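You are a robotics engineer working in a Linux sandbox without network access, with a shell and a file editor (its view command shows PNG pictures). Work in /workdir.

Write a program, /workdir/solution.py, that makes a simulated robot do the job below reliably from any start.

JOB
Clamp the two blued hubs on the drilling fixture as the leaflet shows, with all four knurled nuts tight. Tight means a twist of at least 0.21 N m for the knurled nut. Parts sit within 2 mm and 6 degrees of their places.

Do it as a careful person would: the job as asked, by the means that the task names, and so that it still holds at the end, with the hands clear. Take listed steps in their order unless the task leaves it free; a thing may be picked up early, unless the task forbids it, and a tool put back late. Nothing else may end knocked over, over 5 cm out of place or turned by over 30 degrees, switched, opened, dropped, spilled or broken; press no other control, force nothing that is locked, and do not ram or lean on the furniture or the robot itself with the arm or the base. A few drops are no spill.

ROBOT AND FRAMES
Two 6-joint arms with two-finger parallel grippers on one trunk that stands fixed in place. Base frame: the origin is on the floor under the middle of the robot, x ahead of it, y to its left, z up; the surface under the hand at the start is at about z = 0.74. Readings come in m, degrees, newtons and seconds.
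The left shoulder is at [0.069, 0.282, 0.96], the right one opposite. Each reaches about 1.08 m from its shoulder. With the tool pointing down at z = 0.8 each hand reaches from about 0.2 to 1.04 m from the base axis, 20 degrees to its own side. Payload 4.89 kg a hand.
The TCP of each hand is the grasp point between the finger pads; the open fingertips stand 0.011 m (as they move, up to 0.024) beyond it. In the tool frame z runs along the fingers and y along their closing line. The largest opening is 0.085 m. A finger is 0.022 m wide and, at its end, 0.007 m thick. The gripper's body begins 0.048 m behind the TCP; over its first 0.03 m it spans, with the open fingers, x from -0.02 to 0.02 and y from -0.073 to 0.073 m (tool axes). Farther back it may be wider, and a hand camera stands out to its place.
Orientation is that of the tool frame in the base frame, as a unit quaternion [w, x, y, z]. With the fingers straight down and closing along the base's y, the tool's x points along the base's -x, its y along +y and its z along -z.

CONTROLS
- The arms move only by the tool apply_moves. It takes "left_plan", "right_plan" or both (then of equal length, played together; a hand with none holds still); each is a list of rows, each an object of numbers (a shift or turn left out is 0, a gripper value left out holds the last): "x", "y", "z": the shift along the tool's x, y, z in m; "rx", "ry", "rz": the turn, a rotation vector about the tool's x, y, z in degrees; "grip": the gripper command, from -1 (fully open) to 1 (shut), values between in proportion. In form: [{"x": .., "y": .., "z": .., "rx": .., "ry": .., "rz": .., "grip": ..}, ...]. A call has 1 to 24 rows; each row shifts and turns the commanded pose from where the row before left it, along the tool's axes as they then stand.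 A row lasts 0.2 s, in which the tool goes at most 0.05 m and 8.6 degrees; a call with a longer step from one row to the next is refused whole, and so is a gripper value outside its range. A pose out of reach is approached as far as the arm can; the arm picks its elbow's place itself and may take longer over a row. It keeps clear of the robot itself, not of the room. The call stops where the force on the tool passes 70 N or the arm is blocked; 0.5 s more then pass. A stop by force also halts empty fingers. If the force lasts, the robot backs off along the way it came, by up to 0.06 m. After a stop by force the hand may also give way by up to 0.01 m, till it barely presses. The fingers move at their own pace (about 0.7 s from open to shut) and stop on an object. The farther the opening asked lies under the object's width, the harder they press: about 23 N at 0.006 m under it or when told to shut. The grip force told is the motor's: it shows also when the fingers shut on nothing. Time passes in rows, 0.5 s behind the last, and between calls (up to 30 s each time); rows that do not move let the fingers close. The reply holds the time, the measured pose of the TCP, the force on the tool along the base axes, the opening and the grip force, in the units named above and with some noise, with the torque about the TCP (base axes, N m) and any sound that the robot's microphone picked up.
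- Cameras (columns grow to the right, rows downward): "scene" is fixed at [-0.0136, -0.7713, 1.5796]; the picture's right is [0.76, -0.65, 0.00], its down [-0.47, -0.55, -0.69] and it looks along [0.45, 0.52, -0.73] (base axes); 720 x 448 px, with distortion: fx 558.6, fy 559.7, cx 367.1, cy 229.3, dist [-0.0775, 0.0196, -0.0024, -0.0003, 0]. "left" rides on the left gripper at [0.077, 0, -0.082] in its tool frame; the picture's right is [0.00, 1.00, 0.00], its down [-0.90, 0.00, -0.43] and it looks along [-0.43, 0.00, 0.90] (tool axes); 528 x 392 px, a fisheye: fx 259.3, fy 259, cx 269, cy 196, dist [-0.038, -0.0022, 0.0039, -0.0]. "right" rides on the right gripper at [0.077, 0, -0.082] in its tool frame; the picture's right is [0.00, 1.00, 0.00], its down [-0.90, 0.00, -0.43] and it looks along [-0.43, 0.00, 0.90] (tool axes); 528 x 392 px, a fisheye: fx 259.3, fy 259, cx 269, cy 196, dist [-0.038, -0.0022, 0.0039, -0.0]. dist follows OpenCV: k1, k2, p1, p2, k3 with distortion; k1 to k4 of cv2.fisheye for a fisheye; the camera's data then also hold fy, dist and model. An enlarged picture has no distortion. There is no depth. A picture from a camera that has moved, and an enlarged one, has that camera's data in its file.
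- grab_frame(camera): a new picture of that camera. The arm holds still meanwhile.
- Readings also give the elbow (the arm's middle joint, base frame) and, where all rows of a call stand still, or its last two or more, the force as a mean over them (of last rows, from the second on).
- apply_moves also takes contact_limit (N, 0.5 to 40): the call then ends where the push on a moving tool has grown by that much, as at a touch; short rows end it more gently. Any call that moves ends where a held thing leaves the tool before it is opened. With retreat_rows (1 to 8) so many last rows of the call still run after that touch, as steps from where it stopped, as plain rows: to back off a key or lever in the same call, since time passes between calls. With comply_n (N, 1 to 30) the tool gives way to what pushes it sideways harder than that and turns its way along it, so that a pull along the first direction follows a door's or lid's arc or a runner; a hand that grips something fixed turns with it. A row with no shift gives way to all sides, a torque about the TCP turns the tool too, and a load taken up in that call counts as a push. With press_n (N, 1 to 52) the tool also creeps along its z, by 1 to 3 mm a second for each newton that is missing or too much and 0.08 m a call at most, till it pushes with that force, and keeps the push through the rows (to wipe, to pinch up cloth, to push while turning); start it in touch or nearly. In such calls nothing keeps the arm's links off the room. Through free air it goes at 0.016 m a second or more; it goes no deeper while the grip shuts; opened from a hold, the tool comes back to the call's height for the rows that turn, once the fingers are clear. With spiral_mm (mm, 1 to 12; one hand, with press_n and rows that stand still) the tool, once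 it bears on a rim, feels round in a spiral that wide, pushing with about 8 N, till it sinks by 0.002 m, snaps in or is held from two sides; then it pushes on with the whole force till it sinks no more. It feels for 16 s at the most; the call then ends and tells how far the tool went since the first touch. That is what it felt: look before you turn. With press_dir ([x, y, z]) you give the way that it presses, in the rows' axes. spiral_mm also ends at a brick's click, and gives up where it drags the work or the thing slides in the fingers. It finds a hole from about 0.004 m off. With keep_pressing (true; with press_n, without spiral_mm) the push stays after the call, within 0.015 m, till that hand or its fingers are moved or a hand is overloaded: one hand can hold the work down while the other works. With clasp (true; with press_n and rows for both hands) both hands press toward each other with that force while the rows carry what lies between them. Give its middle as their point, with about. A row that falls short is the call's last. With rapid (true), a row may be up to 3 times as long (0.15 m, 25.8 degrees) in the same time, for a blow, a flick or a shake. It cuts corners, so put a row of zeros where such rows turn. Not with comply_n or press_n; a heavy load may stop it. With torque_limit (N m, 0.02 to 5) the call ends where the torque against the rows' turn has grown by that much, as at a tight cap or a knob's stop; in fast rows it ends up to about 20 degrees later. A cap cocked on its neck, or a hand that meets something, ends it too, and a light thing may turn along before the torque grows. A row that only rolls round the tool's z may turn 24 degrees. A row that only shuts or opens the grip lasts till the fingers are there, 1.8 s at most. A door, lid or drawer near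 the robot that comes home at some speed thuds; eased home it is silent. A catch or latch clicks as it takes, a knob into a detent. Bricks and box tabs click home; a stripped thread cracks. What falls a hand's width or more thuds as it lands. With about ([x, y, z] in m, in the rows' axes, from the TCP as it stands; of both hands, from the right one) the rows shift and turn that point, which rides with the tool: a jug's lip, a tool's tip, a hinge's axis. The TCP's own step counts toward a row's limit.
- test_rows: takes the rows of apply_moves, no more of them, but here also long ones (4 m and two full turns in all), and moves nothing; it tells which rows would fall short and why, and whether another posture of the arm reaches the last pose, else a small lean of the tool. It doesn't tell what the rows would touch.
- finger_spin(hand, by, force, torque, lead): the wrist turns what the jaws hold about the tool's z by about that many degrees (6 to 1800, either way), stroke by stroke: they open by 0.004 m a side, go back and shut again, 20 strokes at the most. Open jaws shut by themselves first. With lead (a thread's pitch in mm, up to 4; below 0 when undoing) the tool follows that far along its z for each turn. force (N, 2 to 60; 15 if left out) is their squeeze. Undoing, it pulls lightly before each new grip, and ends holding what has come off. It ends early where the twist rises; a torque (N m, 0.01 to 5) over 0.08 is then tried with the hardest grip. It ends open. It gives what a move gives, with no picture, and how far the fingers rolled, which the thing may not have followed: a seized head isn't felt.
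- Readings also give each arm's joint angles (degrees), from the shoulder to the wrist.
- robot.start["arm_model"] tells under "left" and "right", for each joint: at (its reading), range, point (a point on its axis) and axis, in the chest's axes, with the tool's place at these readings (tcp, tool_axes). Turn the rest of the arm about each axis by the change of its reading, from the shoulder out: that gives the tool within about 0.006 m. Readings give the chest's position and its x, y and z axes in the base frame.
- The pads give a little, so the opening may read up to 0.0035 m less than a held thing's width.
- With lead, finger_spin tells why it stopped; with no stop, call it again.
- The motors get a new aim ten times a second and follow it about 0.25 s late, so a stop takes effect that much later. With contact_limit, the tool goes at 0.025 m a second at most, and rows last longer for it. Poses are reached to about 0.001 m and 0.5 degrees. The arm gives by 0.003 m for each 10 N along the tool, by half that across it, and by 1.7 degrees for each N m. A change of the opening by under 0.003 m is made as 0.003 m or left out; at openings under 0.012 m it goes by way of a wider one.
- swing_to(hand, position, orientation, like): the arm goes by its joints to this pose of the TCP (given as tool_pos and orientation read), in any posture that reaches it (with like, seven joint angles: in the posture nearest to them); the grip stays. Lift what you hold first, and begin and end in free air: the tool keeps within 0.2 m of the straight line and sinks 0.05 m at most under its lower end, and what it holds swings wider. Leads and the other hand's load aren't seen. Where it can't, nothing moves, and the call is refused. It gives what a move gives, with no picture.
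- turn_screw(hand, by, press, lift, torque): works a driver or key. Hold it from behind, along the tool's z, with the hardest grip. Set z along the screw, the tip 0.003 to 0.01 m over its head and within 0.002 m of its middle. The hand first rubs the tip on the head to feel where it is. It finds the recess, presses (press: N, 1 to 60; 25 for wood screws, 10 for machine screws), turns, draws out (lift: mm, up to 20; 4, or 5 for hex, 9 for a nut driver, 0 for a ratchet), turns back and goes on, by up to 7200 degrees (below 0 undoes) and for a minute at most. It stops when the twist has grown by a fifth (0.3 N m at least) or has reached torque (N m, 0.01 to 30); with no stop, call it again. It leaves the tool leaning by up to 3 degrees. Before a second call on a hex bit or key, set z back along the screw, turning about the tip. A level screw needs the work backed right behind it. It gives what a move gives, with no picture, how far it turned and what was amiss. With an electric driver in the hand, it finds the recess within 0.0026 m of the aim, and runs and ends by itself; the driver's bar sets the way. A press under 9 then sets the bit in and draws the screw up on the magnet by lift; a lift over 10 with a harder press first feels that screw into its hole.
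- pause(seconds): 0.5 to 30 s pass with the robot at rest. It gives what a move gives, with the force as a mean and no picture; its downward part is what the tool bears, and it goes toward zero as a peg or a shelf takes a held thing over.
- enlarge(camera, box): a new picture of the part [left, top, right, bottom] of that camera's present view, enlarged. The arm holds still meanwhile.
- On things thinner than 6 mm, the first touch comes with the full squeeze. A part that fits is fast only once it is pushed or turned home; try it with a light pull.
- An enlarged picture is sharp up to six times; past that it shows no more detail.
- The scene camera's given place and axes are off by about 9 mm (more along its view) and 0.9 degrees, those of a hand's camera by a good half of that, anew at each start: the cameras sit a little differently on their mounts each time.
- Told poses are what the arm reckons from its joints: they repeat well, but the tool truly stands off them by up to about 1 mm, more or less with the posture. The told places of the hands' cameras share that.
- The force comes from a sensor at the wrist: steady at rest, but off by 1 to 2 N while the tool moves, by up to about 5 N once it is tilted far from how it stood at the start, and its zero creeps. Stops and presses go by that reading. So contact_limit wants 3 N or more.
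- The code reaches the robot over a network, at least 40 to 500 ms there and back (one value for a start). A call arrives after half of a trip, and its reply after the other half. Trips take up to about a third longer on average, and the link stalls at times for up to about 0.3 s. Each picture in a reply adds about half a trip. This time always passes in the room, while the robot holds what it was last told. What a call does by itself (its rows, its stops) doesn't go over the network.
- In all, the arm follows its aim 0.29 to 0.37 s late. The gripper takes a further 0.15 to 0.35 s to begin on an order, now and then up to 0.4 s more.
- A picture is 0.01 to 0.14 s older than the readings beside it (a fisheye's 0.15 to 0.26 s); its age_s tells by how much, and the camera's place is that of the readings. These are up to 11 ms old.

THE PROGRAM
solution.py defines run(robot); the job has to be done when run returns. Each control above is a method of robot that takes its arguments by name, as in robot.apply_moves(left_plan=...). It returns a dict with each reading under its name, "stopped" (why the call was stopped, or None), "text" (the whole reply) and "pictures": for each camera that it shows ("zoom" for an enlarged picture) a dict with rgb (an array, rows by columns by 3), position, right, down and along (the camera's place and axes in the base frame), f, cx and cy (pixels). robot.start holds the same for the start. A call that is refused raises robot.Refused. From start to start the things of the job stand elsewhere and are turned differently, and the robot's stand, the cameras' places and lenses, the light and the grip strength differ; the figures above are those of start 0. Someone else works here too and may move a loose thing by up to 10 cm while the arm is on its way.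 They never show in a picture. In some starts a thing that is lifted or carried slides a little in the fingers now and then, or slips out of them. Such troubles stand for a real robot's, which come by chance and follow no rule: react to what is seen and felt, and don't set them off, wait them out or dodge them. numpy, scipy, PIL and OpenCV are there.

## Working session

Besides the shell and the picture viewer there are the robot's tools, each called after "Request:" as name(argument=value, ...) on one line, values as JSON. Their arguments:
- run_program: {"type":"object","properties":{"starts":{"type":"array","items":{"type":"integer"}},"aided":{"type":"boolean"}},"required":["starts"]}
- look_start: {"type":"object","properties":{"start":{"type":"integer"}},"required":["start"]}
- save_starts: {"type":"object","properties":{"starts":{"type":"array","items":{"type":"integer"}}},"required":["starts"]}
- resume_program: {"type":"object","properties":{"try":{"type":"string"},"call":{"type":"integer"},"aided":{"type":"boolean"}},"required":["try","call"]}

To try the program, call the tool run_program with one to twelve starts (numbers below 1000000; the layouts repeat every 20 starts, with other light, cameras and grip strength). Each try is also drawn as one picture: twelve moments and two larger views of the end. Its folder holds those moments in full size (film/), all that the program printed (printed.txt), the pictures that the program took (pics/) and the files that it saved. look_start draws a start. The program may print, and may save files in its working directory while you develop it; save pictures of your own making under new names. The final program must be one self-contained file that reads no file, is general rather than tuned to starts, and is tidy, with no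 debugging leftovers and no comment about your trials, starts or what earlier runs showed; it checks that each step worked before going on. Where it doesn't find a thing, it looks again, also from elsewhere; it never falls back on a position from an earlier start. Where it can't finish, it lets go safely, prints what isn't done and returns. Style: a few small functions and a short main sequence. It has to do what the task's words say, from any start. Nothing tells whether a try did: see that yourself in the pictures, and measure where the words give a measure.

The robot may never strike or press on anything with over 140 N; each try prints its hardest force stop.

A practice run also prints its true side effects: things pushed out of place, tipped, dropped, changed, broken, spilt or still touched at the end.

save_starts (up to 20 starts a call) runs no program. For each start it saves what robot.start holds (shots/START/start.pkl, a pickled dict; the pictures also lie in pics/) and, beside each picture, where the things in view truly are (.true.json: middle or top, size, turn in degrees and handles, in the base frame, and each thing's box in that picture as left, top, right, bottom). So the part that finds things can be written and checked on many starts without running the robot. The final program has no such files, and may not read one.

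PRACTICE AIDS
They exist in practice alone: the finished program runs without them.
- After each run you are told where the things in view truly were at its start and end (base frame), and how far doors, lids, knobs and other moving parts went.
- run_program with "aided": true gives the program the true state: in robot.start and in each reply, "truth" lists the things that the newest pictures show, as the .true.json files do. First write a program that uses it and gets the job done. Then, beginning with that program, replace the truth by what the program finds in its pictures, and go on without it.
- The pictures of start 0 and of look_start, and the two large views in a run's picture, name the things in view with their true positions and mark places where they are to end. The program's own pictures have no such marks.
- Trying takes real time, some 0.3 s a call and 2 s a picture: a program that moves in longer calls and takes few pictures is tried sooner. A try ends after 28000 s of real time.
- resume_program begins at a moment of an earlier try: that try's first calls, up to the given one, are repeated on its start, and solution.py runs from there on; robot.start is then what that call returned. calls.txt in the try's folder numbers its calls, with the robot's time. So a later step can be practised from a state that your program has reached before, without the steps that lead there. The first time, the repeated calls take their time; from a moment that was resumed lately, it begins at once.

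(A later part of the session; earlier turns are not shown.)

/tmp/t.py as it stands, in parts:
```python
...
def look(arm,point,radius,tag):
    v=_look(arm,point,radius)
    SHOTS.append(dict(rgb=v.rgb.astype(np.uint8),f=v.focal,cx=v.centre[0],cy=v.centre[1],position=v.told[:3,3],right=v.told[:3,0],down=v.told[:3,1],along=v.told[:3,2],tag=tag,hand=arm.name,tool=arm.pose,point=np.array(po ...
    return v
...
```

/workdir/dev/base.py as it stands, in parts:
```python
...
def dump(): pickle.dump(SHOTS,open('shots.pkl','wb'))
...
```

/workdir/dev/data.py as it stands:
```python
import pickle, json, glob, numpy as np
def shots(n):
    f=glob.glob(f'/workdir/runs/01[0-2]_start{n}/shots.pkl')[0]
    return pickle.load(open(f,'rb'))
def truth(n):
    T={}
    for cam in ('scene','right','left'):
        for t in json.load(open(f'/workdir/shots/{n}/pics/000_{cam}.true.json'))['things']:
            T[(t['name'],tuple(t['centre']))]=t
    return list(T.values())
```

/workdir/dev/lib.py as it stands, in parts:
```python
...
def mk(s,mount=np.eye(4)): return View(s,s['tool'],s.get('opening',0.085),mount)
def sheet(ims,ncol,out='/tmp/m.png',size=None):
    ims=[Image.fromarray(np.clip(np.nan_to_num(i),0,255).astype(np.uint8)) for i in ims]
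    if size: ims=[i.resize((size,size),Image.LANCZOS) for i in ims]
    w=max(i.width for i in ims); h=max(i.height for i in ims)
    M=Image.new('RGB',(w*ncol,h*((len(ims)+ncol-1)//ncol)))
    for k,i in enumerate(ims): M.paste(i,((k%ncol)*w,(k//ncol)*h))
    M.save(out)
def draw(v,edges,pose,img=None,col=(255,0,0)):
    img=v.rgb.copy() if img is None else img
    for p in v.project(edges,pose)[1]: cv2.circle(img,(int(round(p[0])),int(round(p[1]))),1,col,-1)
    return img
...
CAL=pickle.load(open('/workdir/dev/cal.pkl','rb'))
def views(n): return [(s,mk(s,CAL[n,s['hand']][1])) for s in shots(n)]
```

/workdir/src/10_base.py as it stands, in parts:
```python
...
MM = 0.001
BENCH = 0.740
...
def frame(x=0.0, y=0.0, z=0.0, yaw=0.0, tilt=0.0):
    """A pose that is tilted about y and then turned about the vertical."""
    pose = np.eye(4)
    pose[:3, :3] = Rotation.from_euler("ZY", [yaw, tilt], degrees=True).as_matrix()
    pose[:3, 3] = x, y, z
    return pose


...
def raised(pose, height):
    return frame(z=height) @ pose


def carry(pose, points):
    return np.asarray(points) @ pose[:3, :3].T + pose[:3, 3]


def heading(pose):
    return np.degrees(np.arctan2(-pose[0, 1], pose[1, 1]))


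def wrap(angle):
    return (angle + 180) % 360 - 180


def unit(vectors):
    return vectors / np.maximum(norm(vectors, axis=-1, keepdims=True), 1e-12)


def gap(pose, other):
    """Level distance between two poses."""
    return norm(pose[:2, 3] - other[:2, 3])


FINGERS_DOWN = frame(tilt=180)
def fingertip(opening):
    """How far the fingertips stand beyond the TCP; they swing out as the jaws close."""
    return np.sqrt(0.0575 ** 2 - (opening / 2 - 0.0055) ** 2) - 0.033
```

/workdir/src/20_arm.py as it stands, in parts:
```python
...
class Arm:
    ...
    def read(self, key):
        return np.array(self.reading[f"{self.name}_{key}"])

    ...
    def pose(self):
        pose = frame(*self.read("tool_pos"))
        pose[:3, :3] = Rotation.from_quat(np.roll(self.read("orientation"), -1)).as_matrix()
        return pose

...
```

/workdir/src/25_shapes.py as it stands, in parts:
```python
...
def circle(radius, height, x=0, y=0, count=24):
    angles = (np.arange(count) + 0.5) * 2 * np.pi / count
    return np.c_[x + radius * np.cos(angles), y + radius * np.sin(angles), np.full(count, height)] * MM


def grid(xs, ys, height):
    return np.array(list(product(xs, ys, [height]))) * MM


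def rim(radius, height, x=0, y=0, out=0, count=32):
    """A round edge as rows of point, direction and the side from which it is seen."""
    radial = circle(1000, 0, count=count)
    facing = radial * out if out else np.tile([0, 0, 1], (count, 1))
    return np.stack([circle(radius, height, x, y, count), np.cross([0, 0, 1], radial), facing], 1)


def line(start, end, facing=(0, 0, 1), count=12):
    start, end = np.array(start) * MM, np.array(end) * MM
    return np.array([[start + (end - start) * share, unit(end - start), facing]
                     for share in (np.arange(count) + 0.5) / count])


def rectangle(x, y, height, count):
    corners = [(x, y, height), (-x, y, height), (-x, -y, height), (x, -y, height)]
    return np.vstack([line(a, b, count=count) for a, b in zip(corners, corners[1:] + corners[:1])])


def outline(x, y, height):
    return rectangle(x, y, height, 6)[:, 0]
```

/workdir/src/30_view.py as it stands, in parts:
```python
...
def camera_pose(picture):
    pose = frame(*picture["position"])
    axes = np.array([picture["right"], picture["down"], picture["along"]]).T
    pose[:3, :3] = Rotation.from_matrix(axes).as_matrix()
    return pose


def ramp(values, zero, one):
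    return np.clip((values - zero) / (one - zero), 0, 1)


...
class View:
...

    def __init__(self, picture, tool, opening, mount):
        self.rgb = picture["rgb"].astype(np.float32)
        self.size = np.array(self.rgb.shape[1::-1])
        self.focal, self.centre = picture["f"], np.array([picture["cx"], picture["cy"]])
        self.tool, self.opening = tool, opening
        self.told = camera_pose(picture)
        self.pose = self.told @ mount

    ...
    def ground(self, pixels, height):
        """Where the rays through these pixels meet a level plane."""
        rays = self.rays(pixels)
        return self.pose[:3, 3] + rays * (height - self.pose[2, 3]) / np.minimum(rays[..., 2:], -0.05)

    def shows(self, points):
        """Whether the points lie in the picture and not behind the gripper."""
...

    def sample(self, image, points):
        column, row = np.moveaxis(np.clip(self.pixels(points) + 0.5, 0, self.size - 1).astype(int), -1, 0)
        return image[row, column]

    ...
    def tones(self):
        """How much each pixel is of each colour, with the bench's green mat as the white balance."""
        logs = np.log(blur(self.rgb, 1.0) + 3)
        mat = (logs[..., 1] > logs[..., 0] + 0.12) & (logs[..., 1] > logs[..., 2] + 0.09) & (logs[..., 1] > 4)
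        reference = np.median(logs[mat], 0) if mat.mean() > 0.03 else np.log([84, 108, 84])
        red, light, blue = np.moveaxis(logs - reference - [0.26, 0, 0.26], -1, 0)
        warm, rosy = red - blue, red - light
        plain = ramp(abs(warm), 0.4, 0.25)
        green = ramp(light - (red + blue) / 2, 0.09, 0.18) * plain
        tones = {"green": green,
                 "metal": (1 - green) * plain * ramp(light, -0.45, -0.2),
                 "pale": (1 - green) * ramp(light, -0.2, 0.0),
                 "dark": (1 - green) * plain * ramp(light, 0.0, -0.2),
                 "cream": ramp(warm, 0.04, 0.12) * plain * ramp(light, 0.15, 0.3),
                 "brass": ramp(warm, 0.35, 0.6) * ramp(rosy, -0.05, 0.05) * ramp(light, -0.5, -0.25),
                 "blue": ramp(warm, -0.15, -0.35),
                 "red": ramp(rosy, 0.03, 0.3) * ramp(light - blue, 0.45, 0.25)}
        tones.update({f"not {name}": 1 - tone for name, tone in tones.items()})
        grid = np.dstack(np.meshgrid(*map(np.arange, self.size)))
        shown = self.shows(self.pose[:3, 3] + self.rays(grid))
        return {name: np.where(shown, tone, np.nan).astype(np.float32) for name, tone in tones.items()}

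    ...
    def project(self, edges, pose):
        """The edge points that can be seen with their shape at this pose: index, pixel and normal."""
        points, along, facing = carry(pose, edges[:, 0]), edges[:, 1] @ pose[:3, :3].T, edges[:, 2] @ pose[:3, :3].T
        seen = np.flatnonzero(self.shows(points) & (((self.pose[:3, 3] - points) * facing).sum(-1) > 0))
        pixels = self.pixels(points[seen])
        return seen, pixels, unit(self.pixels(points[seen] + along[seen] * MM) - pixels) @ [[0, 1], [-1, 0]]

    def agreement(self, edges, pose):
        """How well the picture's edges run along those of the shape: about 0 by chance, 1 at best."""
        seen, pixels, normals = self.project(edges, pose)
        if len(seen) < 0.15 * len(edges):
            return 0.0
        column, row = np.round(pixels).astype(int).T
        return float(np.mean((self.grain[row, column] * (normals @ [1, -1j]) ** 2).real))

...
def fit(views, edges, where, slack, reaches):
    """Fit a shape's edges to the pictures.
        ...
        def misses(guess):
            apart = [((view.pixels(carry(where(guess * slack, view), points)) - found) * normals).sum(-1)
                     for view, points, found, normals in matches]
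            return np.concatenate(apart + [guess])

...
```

View /workdir/start0/pics/000_scene.png

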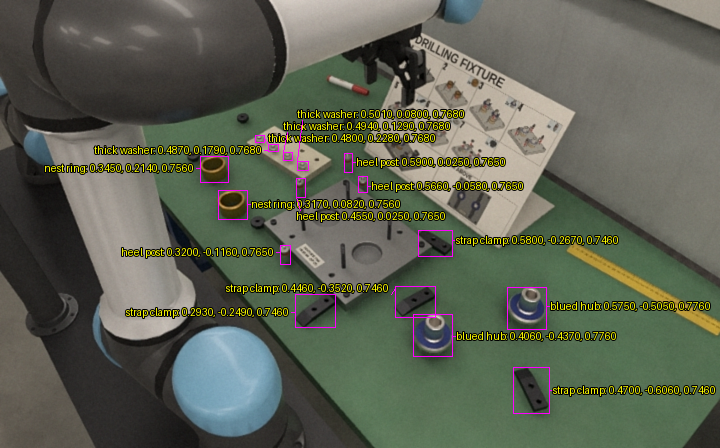

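```bash
cd /workdir; cat >> src/25_shapes.py <<'EOF'


def disc(radius, low, high, x=0, y=0):
    """A solid as middle, half sides, corner radius and height range."""
    return np.array([x, y, 0, 0, radius, low, high]) * MM


def slab(half_x, half_y, low, high, x=0, y=0):
    return np.array([x, y, half_x, half_y, 0, low, high]) * MM


@dataclass(eq=False)
class Look:
    """How a thing appears in one resting pose."""
    rest: np.ndarray       # its pose on a level surface, before it is turned
    marks: list            # (colour, points, least share); the very first point is never green
    edges: list
    yaws: range = range(1)

    def __post_init__(self):
        self.edges = np.vstack(self.edges)


@dataclass(eq=False)
class Kind:
    name: str
    solids: list
    looks: list


SLOPE = np.array([0.5, 0, 0.866])
UPRIGHT = np.eye(4)

PLATE = Kind("fixture", [slab(110, 135, 0, 25)] + [disc(7, 0, 33, x, y) for x, y in product((-98, 98), (-123, 123))]
             + [disc(4, 0, 90, x, y) for x, y in product((-58, 58), (-65, 65))],
             [Look(UPRIGHT, [("metal", grid((-30, 30), (0, -110, 110), 25), 0.5), ("metal", outline(100, 125, 25), 0.6),
                             ("green", outline(130, 155, 25), 0.3), ("not green", outline(105, 130, 25), 0.6),
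                             ("not metal", outline(116, 141, 25), 0.3)],
                   [rectangle(109.8, 134.8, 25, 30)], range(-30, 31, 3))])

BLOCK = Kind("washer block", [slab(45, 100, 0, 18)] + [disc(6, 0, 34, -23, y) for y in (-75, -25, 25, 75)],
             [Look(UPRIGHT, [("metal", grid((0,), (0, -90, 90, -50, 50), 18), 0.7), ("metal", outline(39, 94, 18), 0.7),
                             ("green", outline(55, 110, 18), 0.4), ("not metal", grid((22.5,), (-75, -25, 25, 75), 18), 0.3)],
                   [rectangle(45, 100, 18, 20)] + [rim(4.5, 18, 22.5, y, count=8) for y in (-75, -25, 25, 75)],
                   range(-90, 90, 3))])

RING = Kind("nest ring", [disc(29, 0, 32)],
            [Look(UPRIGHT, [("brass", circle(26, 32), 0.45), ("not brass", circle(20, 32), 0.5),
                            ("not brass", circle(32, 32), 0.5)],
                  [rim(28.8, 31.2), rim(23.4, 31.2)])])

HUB = Kind("hub", [disc(23, 0, 24), disc(33, 24, 36), disc(16, 36, 72)],
           [Look(UPRIGHT, [("not green", circle(13, 72), 0.7), ("blue", circle(28, 36), 0.5),
                           ("not blue", circle(13, 72), 0.5), ("not blue", circle(34, 36), 0.6)],
                 [rim(30.7, 36), rim(15.2, 72), rim(10.8, 72)])])

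POST = Kind("heel post", [disc(5, 0, 10), disc(9, 10, 42), disc(3.5, 42, 50)],
            [Look(UPRIGHT, [("not green", circle(6, 42, count=12), 0.8), ("metal", circle(6.5, 42, count=12), 0.4),
                            ("not metal", circle(12, 42), 0.4), ("green", circle(17, 42), 0.3)],
                  [rim(8.9, 42), rim(9, 37, out=1, count=12), rim(3, 49.7, count=12)])])

STRAP = Kind("strap", [slab(38, 12.5, 0, 12)],
             [Look(UPRIGHT, [("not green", grid((10, -33, 33), (0,), 9), 0.8), ("dark", outline(35, 10, 10), 0.6),
                             ("not dark", outline(43, 17, 7), 0.5)],
                   [line((-38, y, 12), (17.5, y, 12), (0, -y, 0)) for y in (-12.5, 12.5)]
                   + [line((-38, y, 0), (38, y, 0), (0, y, 0)) for y in (-12.5, 12.5)]
                   + [line((x, -12, z), (x, 12, z), (side, 0, 0), 8) for x, z, side in
                      ((-38, 12, 1), (-38, 0, -1), (38, 5.5, -1), (38, 0, 1))]
                   + [line((17.5, -12, 12), (17.5, 12, 12), count=8), rim(4.8, 11.6, count=16),
                      rim(4.2, 11.6, -29, count=16)], range(0, 360, 6))])

WASHER = Kind("washer", [disc(11.5, 0, 5)],
              [Look(UPRIGHT, [("not green", circle(8, 5, count=12), 0.8), ("metal", circle(8, 5), 0.5),
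                              ("green", circle(15, 3), 0.4)],
                    [rim(11.2, 4.8), rim(4.6, 4.8, count=12)])])

NUT = Kind("knurled nut", [disc(10, 0, 6), disc(15, 6, 16)],
           [Look(UPRIGHT, [("not green", circle(9, 16, count=12), 0.8), ("dark", circle(12.5, 16), 0.55),
                           ("not dark", circle(20, 12), 0.55)],
                 [rim(14.9, 15.2, out=-1), rim(15, 6.5, out=1), rim(14, 16), rim(4.7, 15.6, count=16)])])
EOF
python3 - <<'EOF'
s=open('/workdir/src/30_view.py').read()
s=s.replace('''"dark": (1 - green) * plain * ramp(light, 0.0, -0.2),''','''"dark": (1 - green) * plain * ramp(light, 0.2, -0.05),''')
s+='''

def tone_score(view, marks, spots, turned):
    """Rate places for a thing by its colours; returns the places that pass, and their scores."""
    scores = np.ones(len(spots))
    for tone, points, least in marks:
        values = view.sample(view.tones[tone], spots[:, None] + carry(turned, points))
        share = np.nansum(values, 1) / np.maximum(np.isfinite(values).sum(1), 0.75 * len(points))
        spots, scores = spots[share > least], (scores * share)[share > least]
    return spots, scores


def scan(view, look, level=BENCH, most=8):
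    """The places where a thing's colours fit best, as (score, pose)."""
    step = 2 + len(look.yaws) // 20
    pixels = step * np.argwhere(view.tones["not green"][::step, ::step] > 0.5)[:, ::-1]
    rest = raised(look.rest, level)
    anchor = look.marks[0][1][0]
    seeds = view.ground(pixels, carry(rest, anchor)[2])
    table = []
    for yaw in look.yaws:
        turned = frame(yaw=yaw) @ rest
        spots, scores = tone_score(view, look.marks, seeds - carry(turned, anchor), turned)
        table.append(np.c_[scores, spots[:, :2], np.full(len(spots), yaw)])
    table, found = np.vstack(table), []
    while len(table) and len(found) < most:
        score, x, y, yaw = table[table[:, 0].argmax()]
        found.append((score, frame(x, y, yaw=yaw) @ rest))
        table = table[norm(table[:, 1:3] - (x, y), axis=1) > 15 * MM]
    return found


def refine(view, look, pose, reaches=(4, 2, 1)):
    """Slide and turn a resting thing's pose onto its edges in the picture."""
    def where(numbers, _=None):
        moved = frame(yaw=numbers[2]) @ pose
        moved[:3, 3] = pose[:3, 3] + [*numbers[:2], 0]
        return moved

    return where(fit([view], look.edges, where, [5 * MM, 5 * MM, 8 if len(look.yaws) > 1 else 1e-6], reaches))
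'''
open('/workdir/src/30_view.py','w').write(s)
EOF
cat > /tmp/e.py <<'EOF'
exec(open('/workdir/dev/lib.py').read())
NAME={'nest ring':RING,'blued hub':HUB,'heel post':POST,'strap clamp':STRAP,'thick washer':WASHER}
out=[]
for n in map(int,sys.argv[2:]):
    t0=time.time()
    for i,(s,v) in enumerate(views(n)):
        if s['tag']=='first': continue
        for K in (BLOCK,RING,HUB,POST,STRAP,WASHER,NUT):
            L=K.looks[0]
            for sc,p in scan(v,L):
                c=[refine(v,L,p@frame(yaw=y)) for y in ((0,180) if K is STRAP else (0,))]
                ag=[v.agreement(L.edges,q) for q in c]; k=int(np.argmax(ag))
                d=c[k][:3,3]-v.pose[:3,3]
                out.append((n,i,K.name,sc,ag[k],min(ag),c[k],np.degrees(np.arctan2(norm(d[:2]),-d[2]))))
    print(n,round(time.time()-t0,1),end='; ',flush=True)
pickle.dump(out,open(sys.argv[1],'wb'))
EOF
export OMP_NUM_THREADS=1 OPENBLAS_NUM_THREADS=1; python3 /tmp/e.py /tmp/o1.pkl 0 1 2 3 4 5 6 7 8 9 & python3 /tmp/e.py /tmp/o2.pkl 10 11 12 13 14 15 16 17 18 19; wait
```

```text
10 19.0; 0 19.4; 11 20.3; 1 20.3; 12 19.9; 2 21.5; 3 20.2; 13 23.2; 4 20.5; 14 20.7; 5 20.9; 15 21.1; 6 19.6; 16 20.2; 7 19.7; 17 19.9; 8 19.4; 18 21.1; 9 21.1; 19 20.6; 
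```

```bash
cd /workdir; cat > /tmp/f.py <<'EOF'
exec(open('/workdir/dev/lib.py').read())
import matplotlib; matplotlib.use('Agg'); import matplotlib.pyplot as plt
O=pickle.load(open('/tmp/o1.pkl','rb'))+pickle.load(open('/tmp/o2.pkl','rb'))
NAME={'nest ring':'nest ring','blued hub':'hub','heel post':'heel post','strap clamp':'strap','thick washer':'washer'}
TR={n:truth(n) for n in range(20)}
fig,ax=plt.subplots(2,4,figsize=(20,10)); ax=ax.ravel()
for a,K in zip(ax,(BLOCK,RING,HUB,POST,STRAP,WASHER,NUT)):
    rows=[o for o in O if o[2]==K.name]; lab=[];err=[]
    for o in rows:
        T=[t for t in TR[o[0]] if NAME[t['name']]==K.name]
        if K is BLOCK:
            c=np.mean([t['centre'] for t in TR[o[0]] if 'washer' in t['name']],0); d=norm(carry(o[6],[-.023,0,0])[:2]-c[:2])
        elif K is NUT:
            d=0 if sum(1 for p in rows if p[0]==o[0] and gap(p[6],o[6])<.003 and p[4]>.45)>=3 else 1
        else: d=min(norm(np.array(t['centre'][:2])-o[6][:2,3]) for t in T)
        lab.append(d<.004); err.append(d)
    lab=np.array(lab,bool); X=np.array([(o[3],o[4]) for o in rows]).reshape(-1,2)
    a.plot(*X[~lab].T,'r.',ms=3); a.plot(*X[lab].T,'g.',ms=3); a.set_title(K.name)
    print(K.name,lab.sum(),(~lab).sum(),np.median(np.array(err)[lab])*1e3 if lab.any() else None)
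    if K is STRAP:
        bad=0;m=[]
        for o,l in zip(rows,lab):
            if l:
                t=min((t for t in TR[o[0]] if 'strap' in t['name']),key=lambda t:norm(np.array(t['centre'][:2])-o[6][:2,3]))
                e=wrap(heading(o[6])-t['yaw']+90); m.append((e,o[4]-o[5]))
        m=np.array(m); print(' flips',(abs(m[:,0])>90).sum(),'yaw err',np.percentile(abs(m[:,0]),[50,90,99]),'margin',np.percentile(m[:,1],[1,5,50]))
plt.savefig('/tmp/m.png',dpi=80,bbox_inches='tight')
EOF
python3 /tmp/f.py
```

```text
Traceback (most recent call last):
  File "/tmp/f.py", line 2, in <module>
    import matplotlib; matplotlib.use('Agg'); import matplotlib.pyplot as plt
    ^^^^^^^^^^^^^^^^^
ModuleNotFoundError: No module named 'matplotlib'
```

View /tmp/m.png

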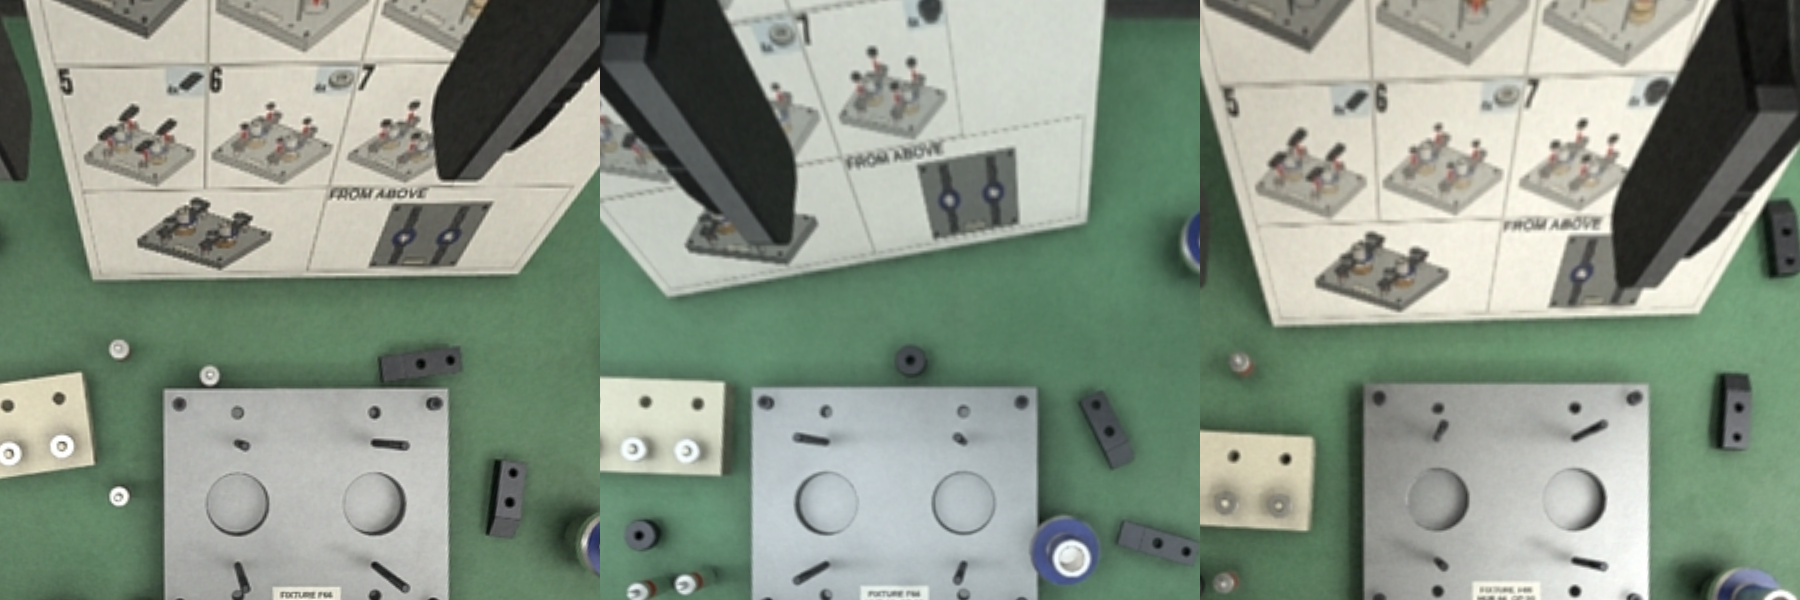

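```bash
cd /workdir; python3 - <<'EOF'
s=open('/tmp/f.py').read()
s=s.replace("import matplotlib; matplotlib.use('Agg'); import matplotlib.pyplot as plt\n","")
s=s.replace("fig,ax=plt.subplots(2,4,figsize=(20,10)); ax=ax.ravel()","ax=[np.full((360,360,3),255,np.uint8) for _ in range(7)]")
s=s.replace("a.plot(*X[~lab].T,'r.',ms=3); a.plot(*X[lab].T,'g.',ms=3); a.set_title(K.name)","""[cv2.line(a,(int(g*350),0),(int(g*350),350),(220,220,220)) or 0 if 0 else (cv2.line(a,(int(g*350),0),(int(g*350),350),(220,220,220)),cv2.line(a,(0,int(g*350)),(350,int(g*350)),(220,220,220))) for g in np.arange(0,1.01,.2)]
    for (x,y),l in zip(X,lab): cv2.circle(a,(int(x*350),int((1-y)*350)),1,(0,150,0) if l else (255,0,0),-1)
    cv2.putText(a,K.name,(5,15),0,.5,(0,0,0))""")
s=s.replace("plt.savefig('/tmp/m.png',dpi=80,bbox_inches='tight')","sheet(ax,4)")
open('/tmp/f.py','w').write(s)
EOF
python3 /tmp/f.py
```

```text
washer block 102 2008 0.8039630879265114
nest ring 197 218 0.8834183483796484
hub 186 10 0.8534548841478732
heel post 441 2115 0.9326806706570058
strap 478 2055 1.309654936632878
 flips 19 yaw err [  0.462   2.5   179.682] margin [0.012 0.08  0.254]
washer 0 2453 None
knurled nut 525 1949 0.0
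```

View /tmp/m.png

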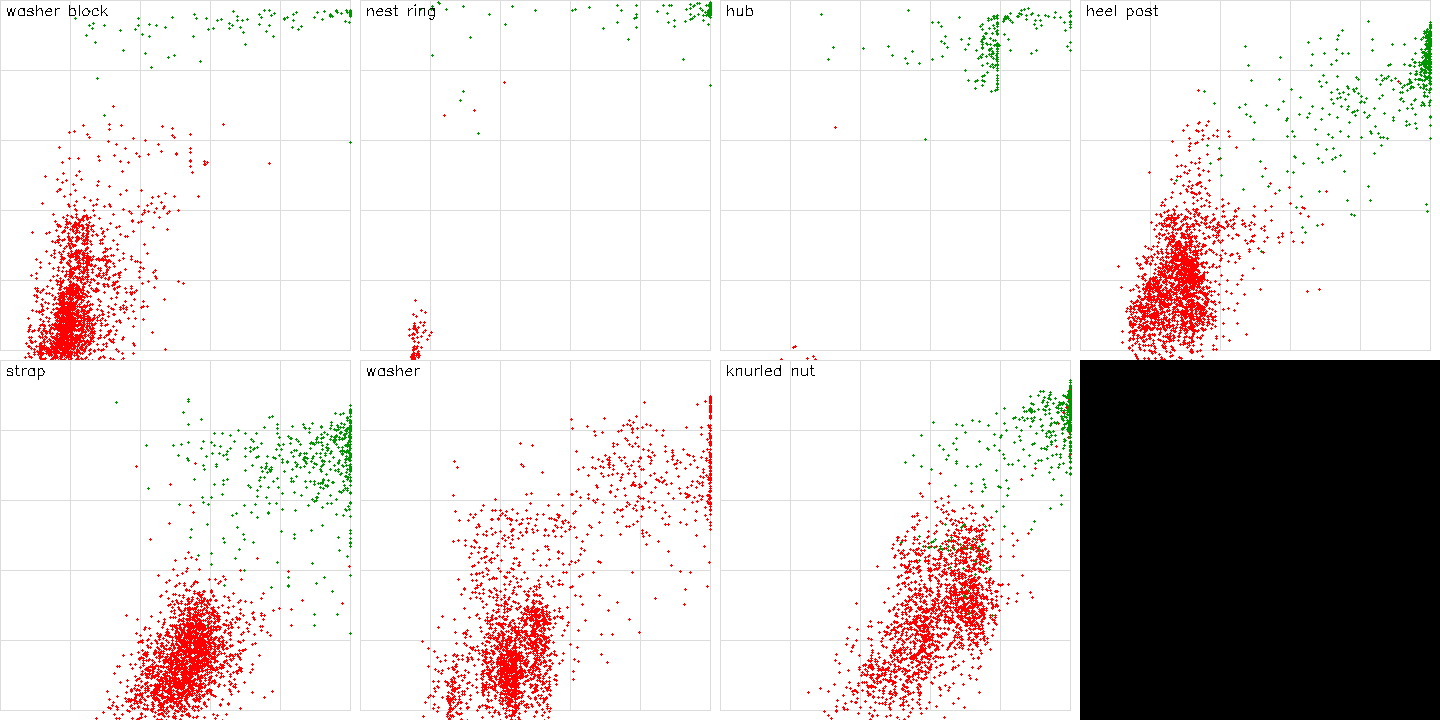

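```bash
cd /workdir; python3 - <<'EOF'
s=open('src/25_shapes.py').read()
i=s.index('@dataclass(eq=False)\nclass Look')
s=s[:i]+'''@dataclass(eq=False)
class Look:
    """How a thing appears in one resting pose."""
    rest: np.ndarray       # its pose on a level surface, before it is turned
    marks: list            # (colour, points, least share); the very first point is never green
    edges: list
    yaws: range = range(1)

    def __post_init__(self):
        self.edges = np.vstack(self.edges)


@dataclass(eq=False)
class Grip:
    """A way to hold a part: where the fingertips reach to, and how the tool stands."""
    width: float
    height: float
    lean: float = 0
    along: float = 0
    spin: float = 0
    corner: float = 7      # a leaning pad meets the part this far from its middle
    cost: float = 0

    def __post_init__(self):
        self.width *= MM
        offset = frame(x=self.corner * MM * np.sign(self.lean), z=-fingertip(self.width))
        self.tool = frame(self.along * MM, 0, self.height * MM, self.spin, self.lean) @ FINGERS_DOWN @ offset
        self.cost += abs(self.lean) / 3


def leaning(width, height, leans=(0, 15, -15), **more):
    return [Grip(width, height + abs(lean) / 15, lean, **more) for lean in leans]


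@dataclass(eq=False)
class Kind:
    name: str
    solids: list
    looks: list
    grips: list = ()
    entry: float = 0       # how far it goes down from first touch to its seat


UPRIGHT = np.eye(4)
PEGS = (-75, -25, 25, 75)

PLATE = Kind("fixture",
             [slab(110, 135, 25)] + [disc(7, 33, x, y) for x, y in product((-98, 98), (-123, 123))]
             + [disc(4, 90, x, y) for x, y in product((-58, 58), (-65, 65))],
             [Look(UPRIGHT, [("metal", grid((-30, 30), (0, -110, 110), 25), 0.5), ("metal", outline(100, 125, 25), 0.6),
                             ("green", outline(130, 155, 25), 0.3), ("not green", outline(105, 130, 25), 0.6),
                             ("not metal", outline(116, 141, 25), 0.3)],
                   [rectangle(109.8, 134.8, 25, 30)], range(-30, 31, 3))])

BLOCK = Kind("washer block", [slab(45, 100, 18)] + [disc(6, 26, -23, y) for y in PEGS],
             [Look(UPRIGHT, [("metal", grid((0,), (0, -90, 90, -50, 50), 18), 0.7), ("metal", outline(39, 94, 18), 0.7),
                             ("green", outline(55, 110, 18), 0.4), ("not metal", grid((22.5,), PEGS, 18), 0.3)],
                   [rectangle(45, 100, 18, 20)] + [rim(4.5, 18, 22.5, y, count=8) for y in PEGS], range(-90, 90, 3))])

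LEAFLET = Kind("leaflet", [slab(75 - x / 2, 212, 1.73 * x + 35, 75 + x / 2) for x in range(0, 150, 20)],
               [Look(UPRIGHT, [("metal", sheet((6,), range(-200, 201, 100)), 0.7),
                               ("green", grid((-12,), range(-200, 201, 40), 0), 0.7),
                               ("metal", sheet((20, 50, 80), (-205, 205)), 0.7),
                               ("not metal", sheet((10, 25, 40), (-220, 220)), 0.6)],
                     [line(sheet((0,), (a,))[0] / MM, sheet((b,), (c,))[0] / MM, count=20)
                      for a, b, c in ((-210, 0, 210), (-210, 150, -210), (210, 150, 210))], range(-30, 31, 2))])

RING = Kind("nest ring", [disc(29, 32)],
            [Look(UPRIGHT, [("brass", circle(26, 32), 0.45), ("not brass", circle(20, 32), 0.5),
                            ("not brass", circle(32, 32), 0.5)],
                  [rim(28.8, 31.2), rim(23.4, 31.2)])],
            leaning(58, 16), 12)

HUB = Kind("hub", [disc(33, 36), disc(16, 72)],
           [Look(UPRIGHT, [("not green", circle(13, 72), 0.7), ("blue", circle(28, 36), 0.5),
                           ("not blue", circle(13, 72), 0.5), ("not blue", circle(34, 36), 0.6)],
                 [rim(30.7, 36), rim(15.2, 72), rim(10.8, 72)])],
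           leaning(32, 44), 24)

POST = Kind("heel post", [disc(9, 42), disc(3.5, 50)],
            [Look(UPRIGHT, [("not green", circle(6, 42, count=12), 0.8), ("not green", circle(1.5, 44, count=4), 0.6),
                            ("metal", circle(6.5, 42, count=12), 0.4), ("not metal", circle(12, 42), 0.4),
                            ("green", circle(17, 42), 0.3)],
                  [rim(8.9, 42), rim(9, 37, out=1, count=12), rim(3, 49.7, count=12)])],
            leaning(18, 21) + leaning(18, 29, cost=1), 10)

STRAP = Kind("strap", [slab(38, 12.5, 12)],
             [Look(UPRIGHT, [("not green", grid((10, -33, 33), (0,), 9), 0.8), ("dark", outline(35, 10, 10), 0.6),
                             ("not dark", outline(43, 17, 7), 0.5)],
                   [line((-38, y, 12), (17.5, y, 12), (0, -y, 0)) for y in (-12.5, 12.5)]
                   + [line((-38, y, 0), (38, y, 0), (0, y, 0)) for y in (-12.5, 12.5)]
                   + [line((x, -12, z), (x, 12, z), (side, 0, 0), 8)
                      for x, z, side in ((-38, 12, 1), (-38, 0, -1), (38, 5.5, -1), (38, 0, 1))]
                   + [line((17.5, -12, 12), (17.5, 12, 12), count=8), rim(4.8, 11.6, count=16),
                      rim(4.2, 11.6, -29, count=16)], range(0, 360, 6))],
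             [grip for along, spin in product((-4, 8, -16, -26), (0, 180))
              for grip in leaning(25, 2.5, along=along, spin=spin, cost=abs(along + 4) / 6)]
             + [Grip(76, 2, spin=spin, cost=8) for spin in (90, -90)], 33)

WASHER = Kind("washer", [disc(11.5, 5)],
              [Look(UPRIGHT, [("not green", circle(8, 5, count=12), 0.8), ("metal", circle(8, 5), 0.5),
                              ("green", circle(15, 3), 0.4), ("not metal", circle(1.5, 3, count=4), 0.5)],
                    [rim(11.2, 4.8), rim(4.6, 4.8, count=12)])],
              leaning(23, 0.7), 21)

NUT = Kind("knurled nut", [disc(15, 16)],
           [Look(UPRIGHT, [("not green", circle(9, 16, count=12), 0.8), ("dark", circle(12.5, 16), 0.55),
                           ("not dark", circle(20, 12), 0.55)],
                 [rim(14.9, 15.2, out=-1), rim(15, 6.5, out=1), rim(14, 16), rim(4.7, 15.6, count=16)])],
           leaning(30, 5), 0)

LOOSE = (HUB, RING, STRAP, NUT, POST, WASHER)


def hand_points(opening):
    """Points on the outside of the gripper and its camera, in the tool frame."""
    half, tip = opening / 2 / MM, fingertip(opening) / MM
    points = []
    for rise, thick in ((0, 7.5), (6, 14), (14, 14.5), (22, 15), (30, 20), (42, 31)):
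        across = half + np.linspace(0, thick, 3)
        points.append(grid(np.linspace(-11, 11, 5), np.r_[across, -across], tip - rise))
    points += [grid((-20, -10, 0, 10, 20), np.linspace(-1, 1, 15) * (63 + half / 4), z) for z in (-46, -85)]
    points += [grid((-18, 0, 18), np.array([-60, -50, 50, 60]) * (1 + half / 200), -30)]
    points += [grid((-58, -45), (-20, 0, 20), z) for z in (-80, -118)]
    points += [grid((60, 80, 100), (-22, 0, 22), z) for z in (-76, -112)]
    points += [circle(radius, z, count=12) for radius, z in ((40, -100), (45, -150), (60, -190), (65, -245))]
    return np.vstack(points)
'''
s=s.replace('''def disc(radius, low, high, x=0, y=0):
    """A solid as middle, half sides, corner radius and height range."""
    return np.array([x, y, 0, 0, radius, low, high]) * MM


def slab(half_x, half_y, low, high, x=0, y=0):
    return np.array([x, y, half_x, half_y, 0, low, high]) * MM
''','''def sheet(rises, ys):
    """Points on the sloping leaflet, counted from the middle of its lower edge."""
    return carry(frame(tilt=-60), grid(rises, ys, 0))


def disc(radius, height, x=0, y=0):
    """A solid column as middle, half sides, corner radius and height."""
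    return np.array([x, y, 0, 0, radius, height]) * MM


def slab(half_x, half_y, height, x=0, y=0):
    return np.array([x, y, half_x, half_y, 0, height]) * MM
''')
open('src/25_shapes.py','w').write(s)

s=open('src/30_view.py').read()
s=s.replace('''def refine(view, look, pose, reaches=(4, 2, 1)):''','''def refine(view, look, pose, edges, reaches=(4, 2, 1)):''').replace("fit([view], look.edges, where","fit([view], edges, where")
s=s.replace('''    def __init__(self, picture, tool, opening, mount):''','''    def __init__(self, picture, tool, opening, mount, bias):''').replace("self.told = camera_pose(picture)","self.told = bias @ camera_pose(picture)")
s=s.replace('''                 "pale": (1 - green) * ramp(light, -0.2, 0.0),\n''','').replace('''                 "cream": ramp(warm, 0.04, 0.12) * plain * ramp(light, 0.15, 0.3),\n''','')
open('src/30_view.py','w').write(s)
EOF
sed -i 's/s.get(.opening.,0.085),mount)/s.get("opening",0.085),mount,s.get("bias",np.eye(4)))/; s/^def sheet(/def montage(/' dev/lib.py
cat > src/40_bench.py <<'EOF'
# ---------------------------------------------------------------- what is on the bench

@dataclass(eq=False)
class Part:
    kind: Kind
    pose: np.ndarray
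    look: Look = None
    quality: float = 0.0
    failures: int = 0

    def __post_init__(self):
        self.look = self.look or self.kind.looks[0]

    @property
    def middle(self):
        return carry(self.pose, [0, 0, max(solid[5] for solid in self.kind.solids) / 2])

    def distance(self, points):
        """How far each point is from the part; about zero or less inside it."""
        solids = np.array(self.kind.solids)
        local = carry(inv(self.pose), points)[..., None, :]
        beside = norm(np.maximum(abs(local[..., :2] - solids[:, :2]) - solids[:, 2:4], 0), axis=-1) - solids[:, 4]
        return np.maximum(beside, np.maximum(local[..., 2] - solids[:, 5], -local[..., 2])).min(-1)


def distance(parts, points):
    return np.min([part.distance(points) for part in parts] + [np.ones(points.shape[:-1])], 0)


def in_sight(view, points, parts):
    """Whether nothing of these parts stands between the points and the camera."""
    rays = unit(view.pose[:3, 3] - points)
    along = np.array([2, 6, 10, 15, 20, 26, 33, 41, 50, 60, 72, 85, 100])[:, None, None] * MM
    return (distance(parts, points + along * rays) > 0.3 * MM).all(0)


def locate(view, kind, look, pose, others):
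    """Fit a part near this pose; its quality tells how well the picture's edges bear it out."""
    found = []
    for turn in (0, 180) if len(look.yaws) * look.yaws.step == 360 else (0,):
        start = frame(*pose[:3, 3], turn) @ frame(*-pose[:3, 3]) @ pose
        edges = look.edges[in_sight(view, carry(start, look.edges[:, 0]), others)]
        if len(edges) < 0.4 * len(look.edges):
            return Part(kind, pose, look)
        fitted = refine(view, look, start, edges)
        found.append(Part(kind, fitted, look, view.agreement(edges, fitted)))
    return max(found, key=lambda part: part.quality)


class Bench:
    """The parts as they were last seen."""

    def __init__(self):
        self.furniture, self.seated, self.loose = {}, [], []

    def others(self, part=None):
        return [other for other in [*self.furniture.values(), *self.seated, *self.loose] if other is not part]

    def find_furniture(self, kind, views):
        """Note the best sighting of a fixed thing; returns whether it is known now."""
        for view in views:
            for _, pose in scan(view, kind.looks[0], most=2):
                edges = kind.looks[0].edges
                pose = refine(view, kind.looks[0], pose, edges, (12, 6, 3, 1.5))
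                quality = view.agreement(edges, pose) * np.sqrt(len(view.project(edges, pose)[0]) / len(edges))
                if quality > (self.furniture[kind].quality if kind in self.furniture else 0.62):
                    self.furniture[kind] = Part(kind, pose, quality=quality)
        return kind in self.furniture

    def sightings(self, view):
        """The loose parts in a picture; larger ones go first and explain away what they cover."""
        fixed, found = [*self.furniture.values(), *self.seated], []
        for kind in LOOSE:
            for look in kind.looks:
                for score, pose in scan(view, look):
                    top = carry(pose, look.marks[0][1]).mean(0, keepdims=True)
                    if score > 0.4 and in_sight(view, top, fixed + found)[0] and distance(found, top)[0] > MM:
                        part = locate(view, kind, look, pose, fixed + found)
                        if part.quality > max(0.52, 1.25 - score):
                            found.append(part)
        return found

    def update(self, view):
        """Take in a picture: note what it shows, and forget what it should have shown."""
        seen = self.sightings(view)
        for old in list(self.loose):
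            same = [new for new in seen if new.kind is old.kind and norm(new.middle - old.middle) < 12 * MM]
            points = carry(old.pose, old.look.edges[:, 0])
            if same:
                old.pose, old.look, old.quality = same[0].pose, same[0].look, same[0].quality
                seen.remove(same[0])
            elif view.shows(points).all() and in_sight(view, points, self.others(old) + seen).all():
                again = locate(view, old.kind, old.look, old.pose, self.others(old))
                if again.quality > 0.45:
                    old.pose = again.pose
                elif view.steep(old.middle):
                    self.loose.remove(old)
        self.loose += seen

    def clearance(self, points, part=None):
        """The least distance of the points from everything but this part."""
        near = [other for other in self.others(part)
                if other.kind not in LOOSE or norm(other.middle - points[0]) < 0.3]
        return distance(near, points).min()
EOF
python3 - <<'EOF'
s=open('/workdir/src/30_view.py').read()
s=s.replace('''    def sample(self''','''    def steep(self, point):
        """Whether the camera looks down on the point steeply enough to trust what it misses."""
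        return unit(self.pose[:3, 3] - point)[2] > 0.82

    def sample(self''')
open('/workdir/src/30_view.py','w').write(s)
EOF
cat > /tmp/g.py <<'EOF'
exec(open('/workdir/dev/lib.py').read())
NAME={'nest ring':'nest ring','blued hub':'hub','heel post':'heel post','strap clamp':'strap','thick washer':'washer'}
for n in map(int,sys.argv[1:]):
    t0=time.time()
    B=Bench(); B.furniture[PLATE]=Part(PLATE,CAL[n,'right'][0])
    V=[v for s,v in views(n) if s['tag']=='survey']; A=[v for s,v in views(n)]
    ok=B.find_furniture(BLOCK,V),B.find_furniture(LEAFLET,A[:1]+V)
    for v in V: B.update(v)
    T=[t for t in truth(n) if 'washer' not in t['name']]
    miss=[(t['name'],t['centre'][:2]) for t in T if not any(p.kind.name==NAME[t['name']] and norm(p.middle[:2]-t['centre'][:2])<.005 for p in B.loose)]
    extra=[(p.kind.name,p.middle[:2].round(3).tolist(),round(p.quality,2)) for p in B.loose if p.kind is not NUT and not any(p.kind.name==NAME[t['name']] and norm(p.middle[:2]-t['centre'][:2])<.005 for t in T)]
    L=B.furniture.get(LEAFLET); K=B.furniture.get(BLOCK)
    print(n,'blk',K and round(K.quality,2),'leaf',L and (round(L.quality,2),(L.pose[:2,3]-CAL[n,'right'][0][:2,3]).round(3).tolist(),round(heading(L.pose))),'nuts',sum(p.kind is NUT for p in B.loose),'miss',miss,'extra',extra,round(time.time()-t0),flush=True)
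EOF
export OMP_NUM_THREADS=1 OPENBLAS_NUM_THREADS=1; python3 /tmp/g.py 0 1 2 3 4 5 6 7 8 9 > /tmp/g1 & python3 /tmp/g.py 10 11 12 13 14 15 16 17 18 19 > /tmp/g2; wait; cat /tmp/g1 /tmp/g2
```

```text
0 blk 0.96 leaf (np.float64(0.87), [0.223, -0.002], 1) nuts 5 miss [] extra [] 10
1 blk 0.97 leaf None nuts 7 miss [] extra [] 11
2 blk 0.96 leaf None nuts 4 miss [] extra [] 11
3 blk 0.97 leaf (np.float64(0.8), [0.237, 0.096], 3) nuts 9 miss [] extra [] 10
4 blk 0.97 leaf (np.float64(0.79), [0.215, -0.004], -3) nuts 5 miss [('heel post', [0.337, 0.012])] extra [] 10
5 blk 0.97 leaf None nuts 8 miss [] extra [] 10
6 blk 0.97 leaf None nuts 7 miss [] extra [] 10
7 blk 0.97 leaf (np.float64(0.79), [0.245, -0.073], 3) nuts 8 miss [] extra [] 9
8 blk 0.96 leaf None nuts 3 miss [] extra [] 9
9 blk 0.97 leaf None nuts 4 miss [] extra [] 9
10 blk 0.97 leaf (np.float64(0.85), [0.245, 0.089], -4) nuts 8 miss [] extra [] 10
11 blk 0.96 leaf (np.float64(0.87), [0.221, -0.02], -7) nuts 5 miss [] extra [] 10
12 blk 0.97 leaf (np.float64(0.82), [0.241, 0.02], 10) nuts 8 miss [] extra [] 10
13 blk 0.97 leaf None nuts 4 miss [] extra [] 11
14 blk 0.96 leaf None nuts 4 miss [] extra [] 10
15 blk 0.97 leaf None nuts 6 miss [] extra [] 10
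16 blk 0.96 leaf (np.float64(0.87), [0.187, 0.097], -4) nuts 6 miss [] extra [] 10
17 blk 0.97 leaf None nuts 6 miss [('strap clamp', [0.342, -0.231])] extra [] 9
18 blk 0.97 leaf (np.float64(0.86), [0.187, -0.03], 7) nuts 5 miss [('strap clamp', [0.288, -0.157])] extra [] 9
19 blk 0.97 leaf (np.float64(0.79), [0.209, 0.022], 0) nuts 5 miss [] extra [] 9
```

```bash
cd /workdir; cat > /tmp/h.py <<'EOF'
exec(open('/workdir/dev/lib.py').read())
ims=[]
for n in map(int,sys.argv[1:]):
    B=Bench(); B.furniture[PLATE]=Part(PLATE,CAL[n,'right'][0])
    V=[v for s,v in views(n) if s['tag']=='survey']; A=[v for s,v in views(n)]
    ok=B.find_furniture(BLOCK,V),B.find_furniture(LEAFLET,A[:1]+V)
    for v in V:
        for p in B.sightings(v):
            if p.kind is NUT and p.quality<.75:
                c=v.pixels(p.middle); im=cv2.resize(cv2.getRectSubPix(draw(v,p.look.edges[::3],p.pose),(80,80),tuple(c)),(160,160))
                sc=tone_score(v,[(a,b,0) for a,b,c in p.look.marks],p.pose[None,:3,3],np.eye(4))[1]
                cv2.putText(im,f"{n} {p.quality:.2f} {sc[0]:.2f}",(2,12),0,.45,(255,255,0)); ims.append(im)
montage(ims,11)
EOF
python3 /tmp/h.py 1 3 5 8 17 18
```

```text
(no output)
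```

View /tmp/m.png

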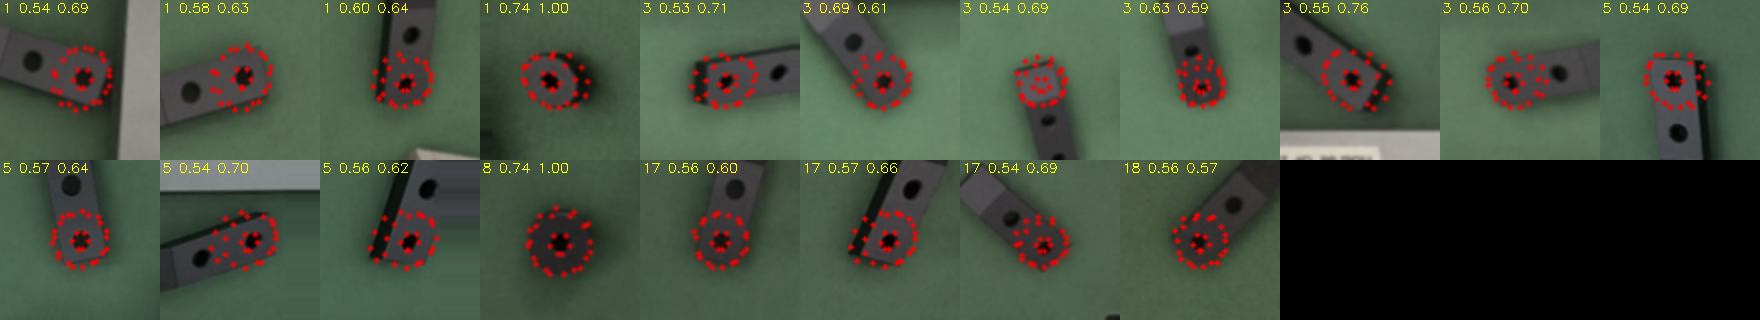

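```bash
cd /workdir; cat > /tmp/i.py <<'EOF'
exec(open('/workdir/dev/lib.py').read())
ims=[]
for n,c in ((17,(.342,-.231)),(18,(.288,-.157))):
    s,v=views(n)[5]
    L=STRAP.looks[0]; im=v.rgb.copy()
    for sc,p in scan(v,L):
        P=locate(v,STRAP,L,p,[Part(PLATE,CAL[n,'right'][0])]); print(n,round(sc,2),p[:2,3],round(P.quality,2))
        if norm(p[:2,3]-c)<.02: im=draw(v,L.edges,P.pose,im)
    ims.append(im[::-1,::-1])
for n in (1,2,5,9):
    s,v=views(n)[0]; L=LEAFLET.looks[0]; im=v.rgb.copy()
    for i in (0,6,14):
      v=views(n)[i][1]
      for sc,p in scan(v,L,most=2):
        p=refine(v,L,p,L.edges,(12,6,3,1.5)); print(n,i,round(sc,2),p[:2,3],v.agreement(L.edges,p),len(v.project(L.edges,p)[0]))
    im[np.isnan(views(n)[0][1].tones['green'])]*=.4
    ims.append(im[::-1,::-1])
montage(ims,3)
EOF
python3 /tmp/i.py
```

```text
17 1.0 [ 0.342 -0.229] 0.5
17 0.98 [ 0.608 -0.29 ] 0.79
17 0.89 [ 0.512 -0.462] 0.6
17 0.87 [ 0.513 -0.286] 0.72
17 0.52 [ 0.507 -0.261] 0.22
17 0.44 [ 0.483 -0.143] 0.0
17 0.44 [ 0.239 -0.096] 0.12
17 0.41 [ 0.349 -0.576] 0.07
18 1.0 [ 0.291 -0.157] 0.47
18 1.0 [ 0.404 -0.5  ] 0.73
18 0.99 [ 0.418 -0.381] 0.69
18 0.57 [ 0.416 -0.259] 0.21
18 0.54 [ 0.328 -0.144] 0.02
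18 0.5 [ 0.43  -0.137] 0.0
18 0.49 [ 0.527 -0.224] 0.0
18 0.48 [ 0.536 -0.201] 0.0
```

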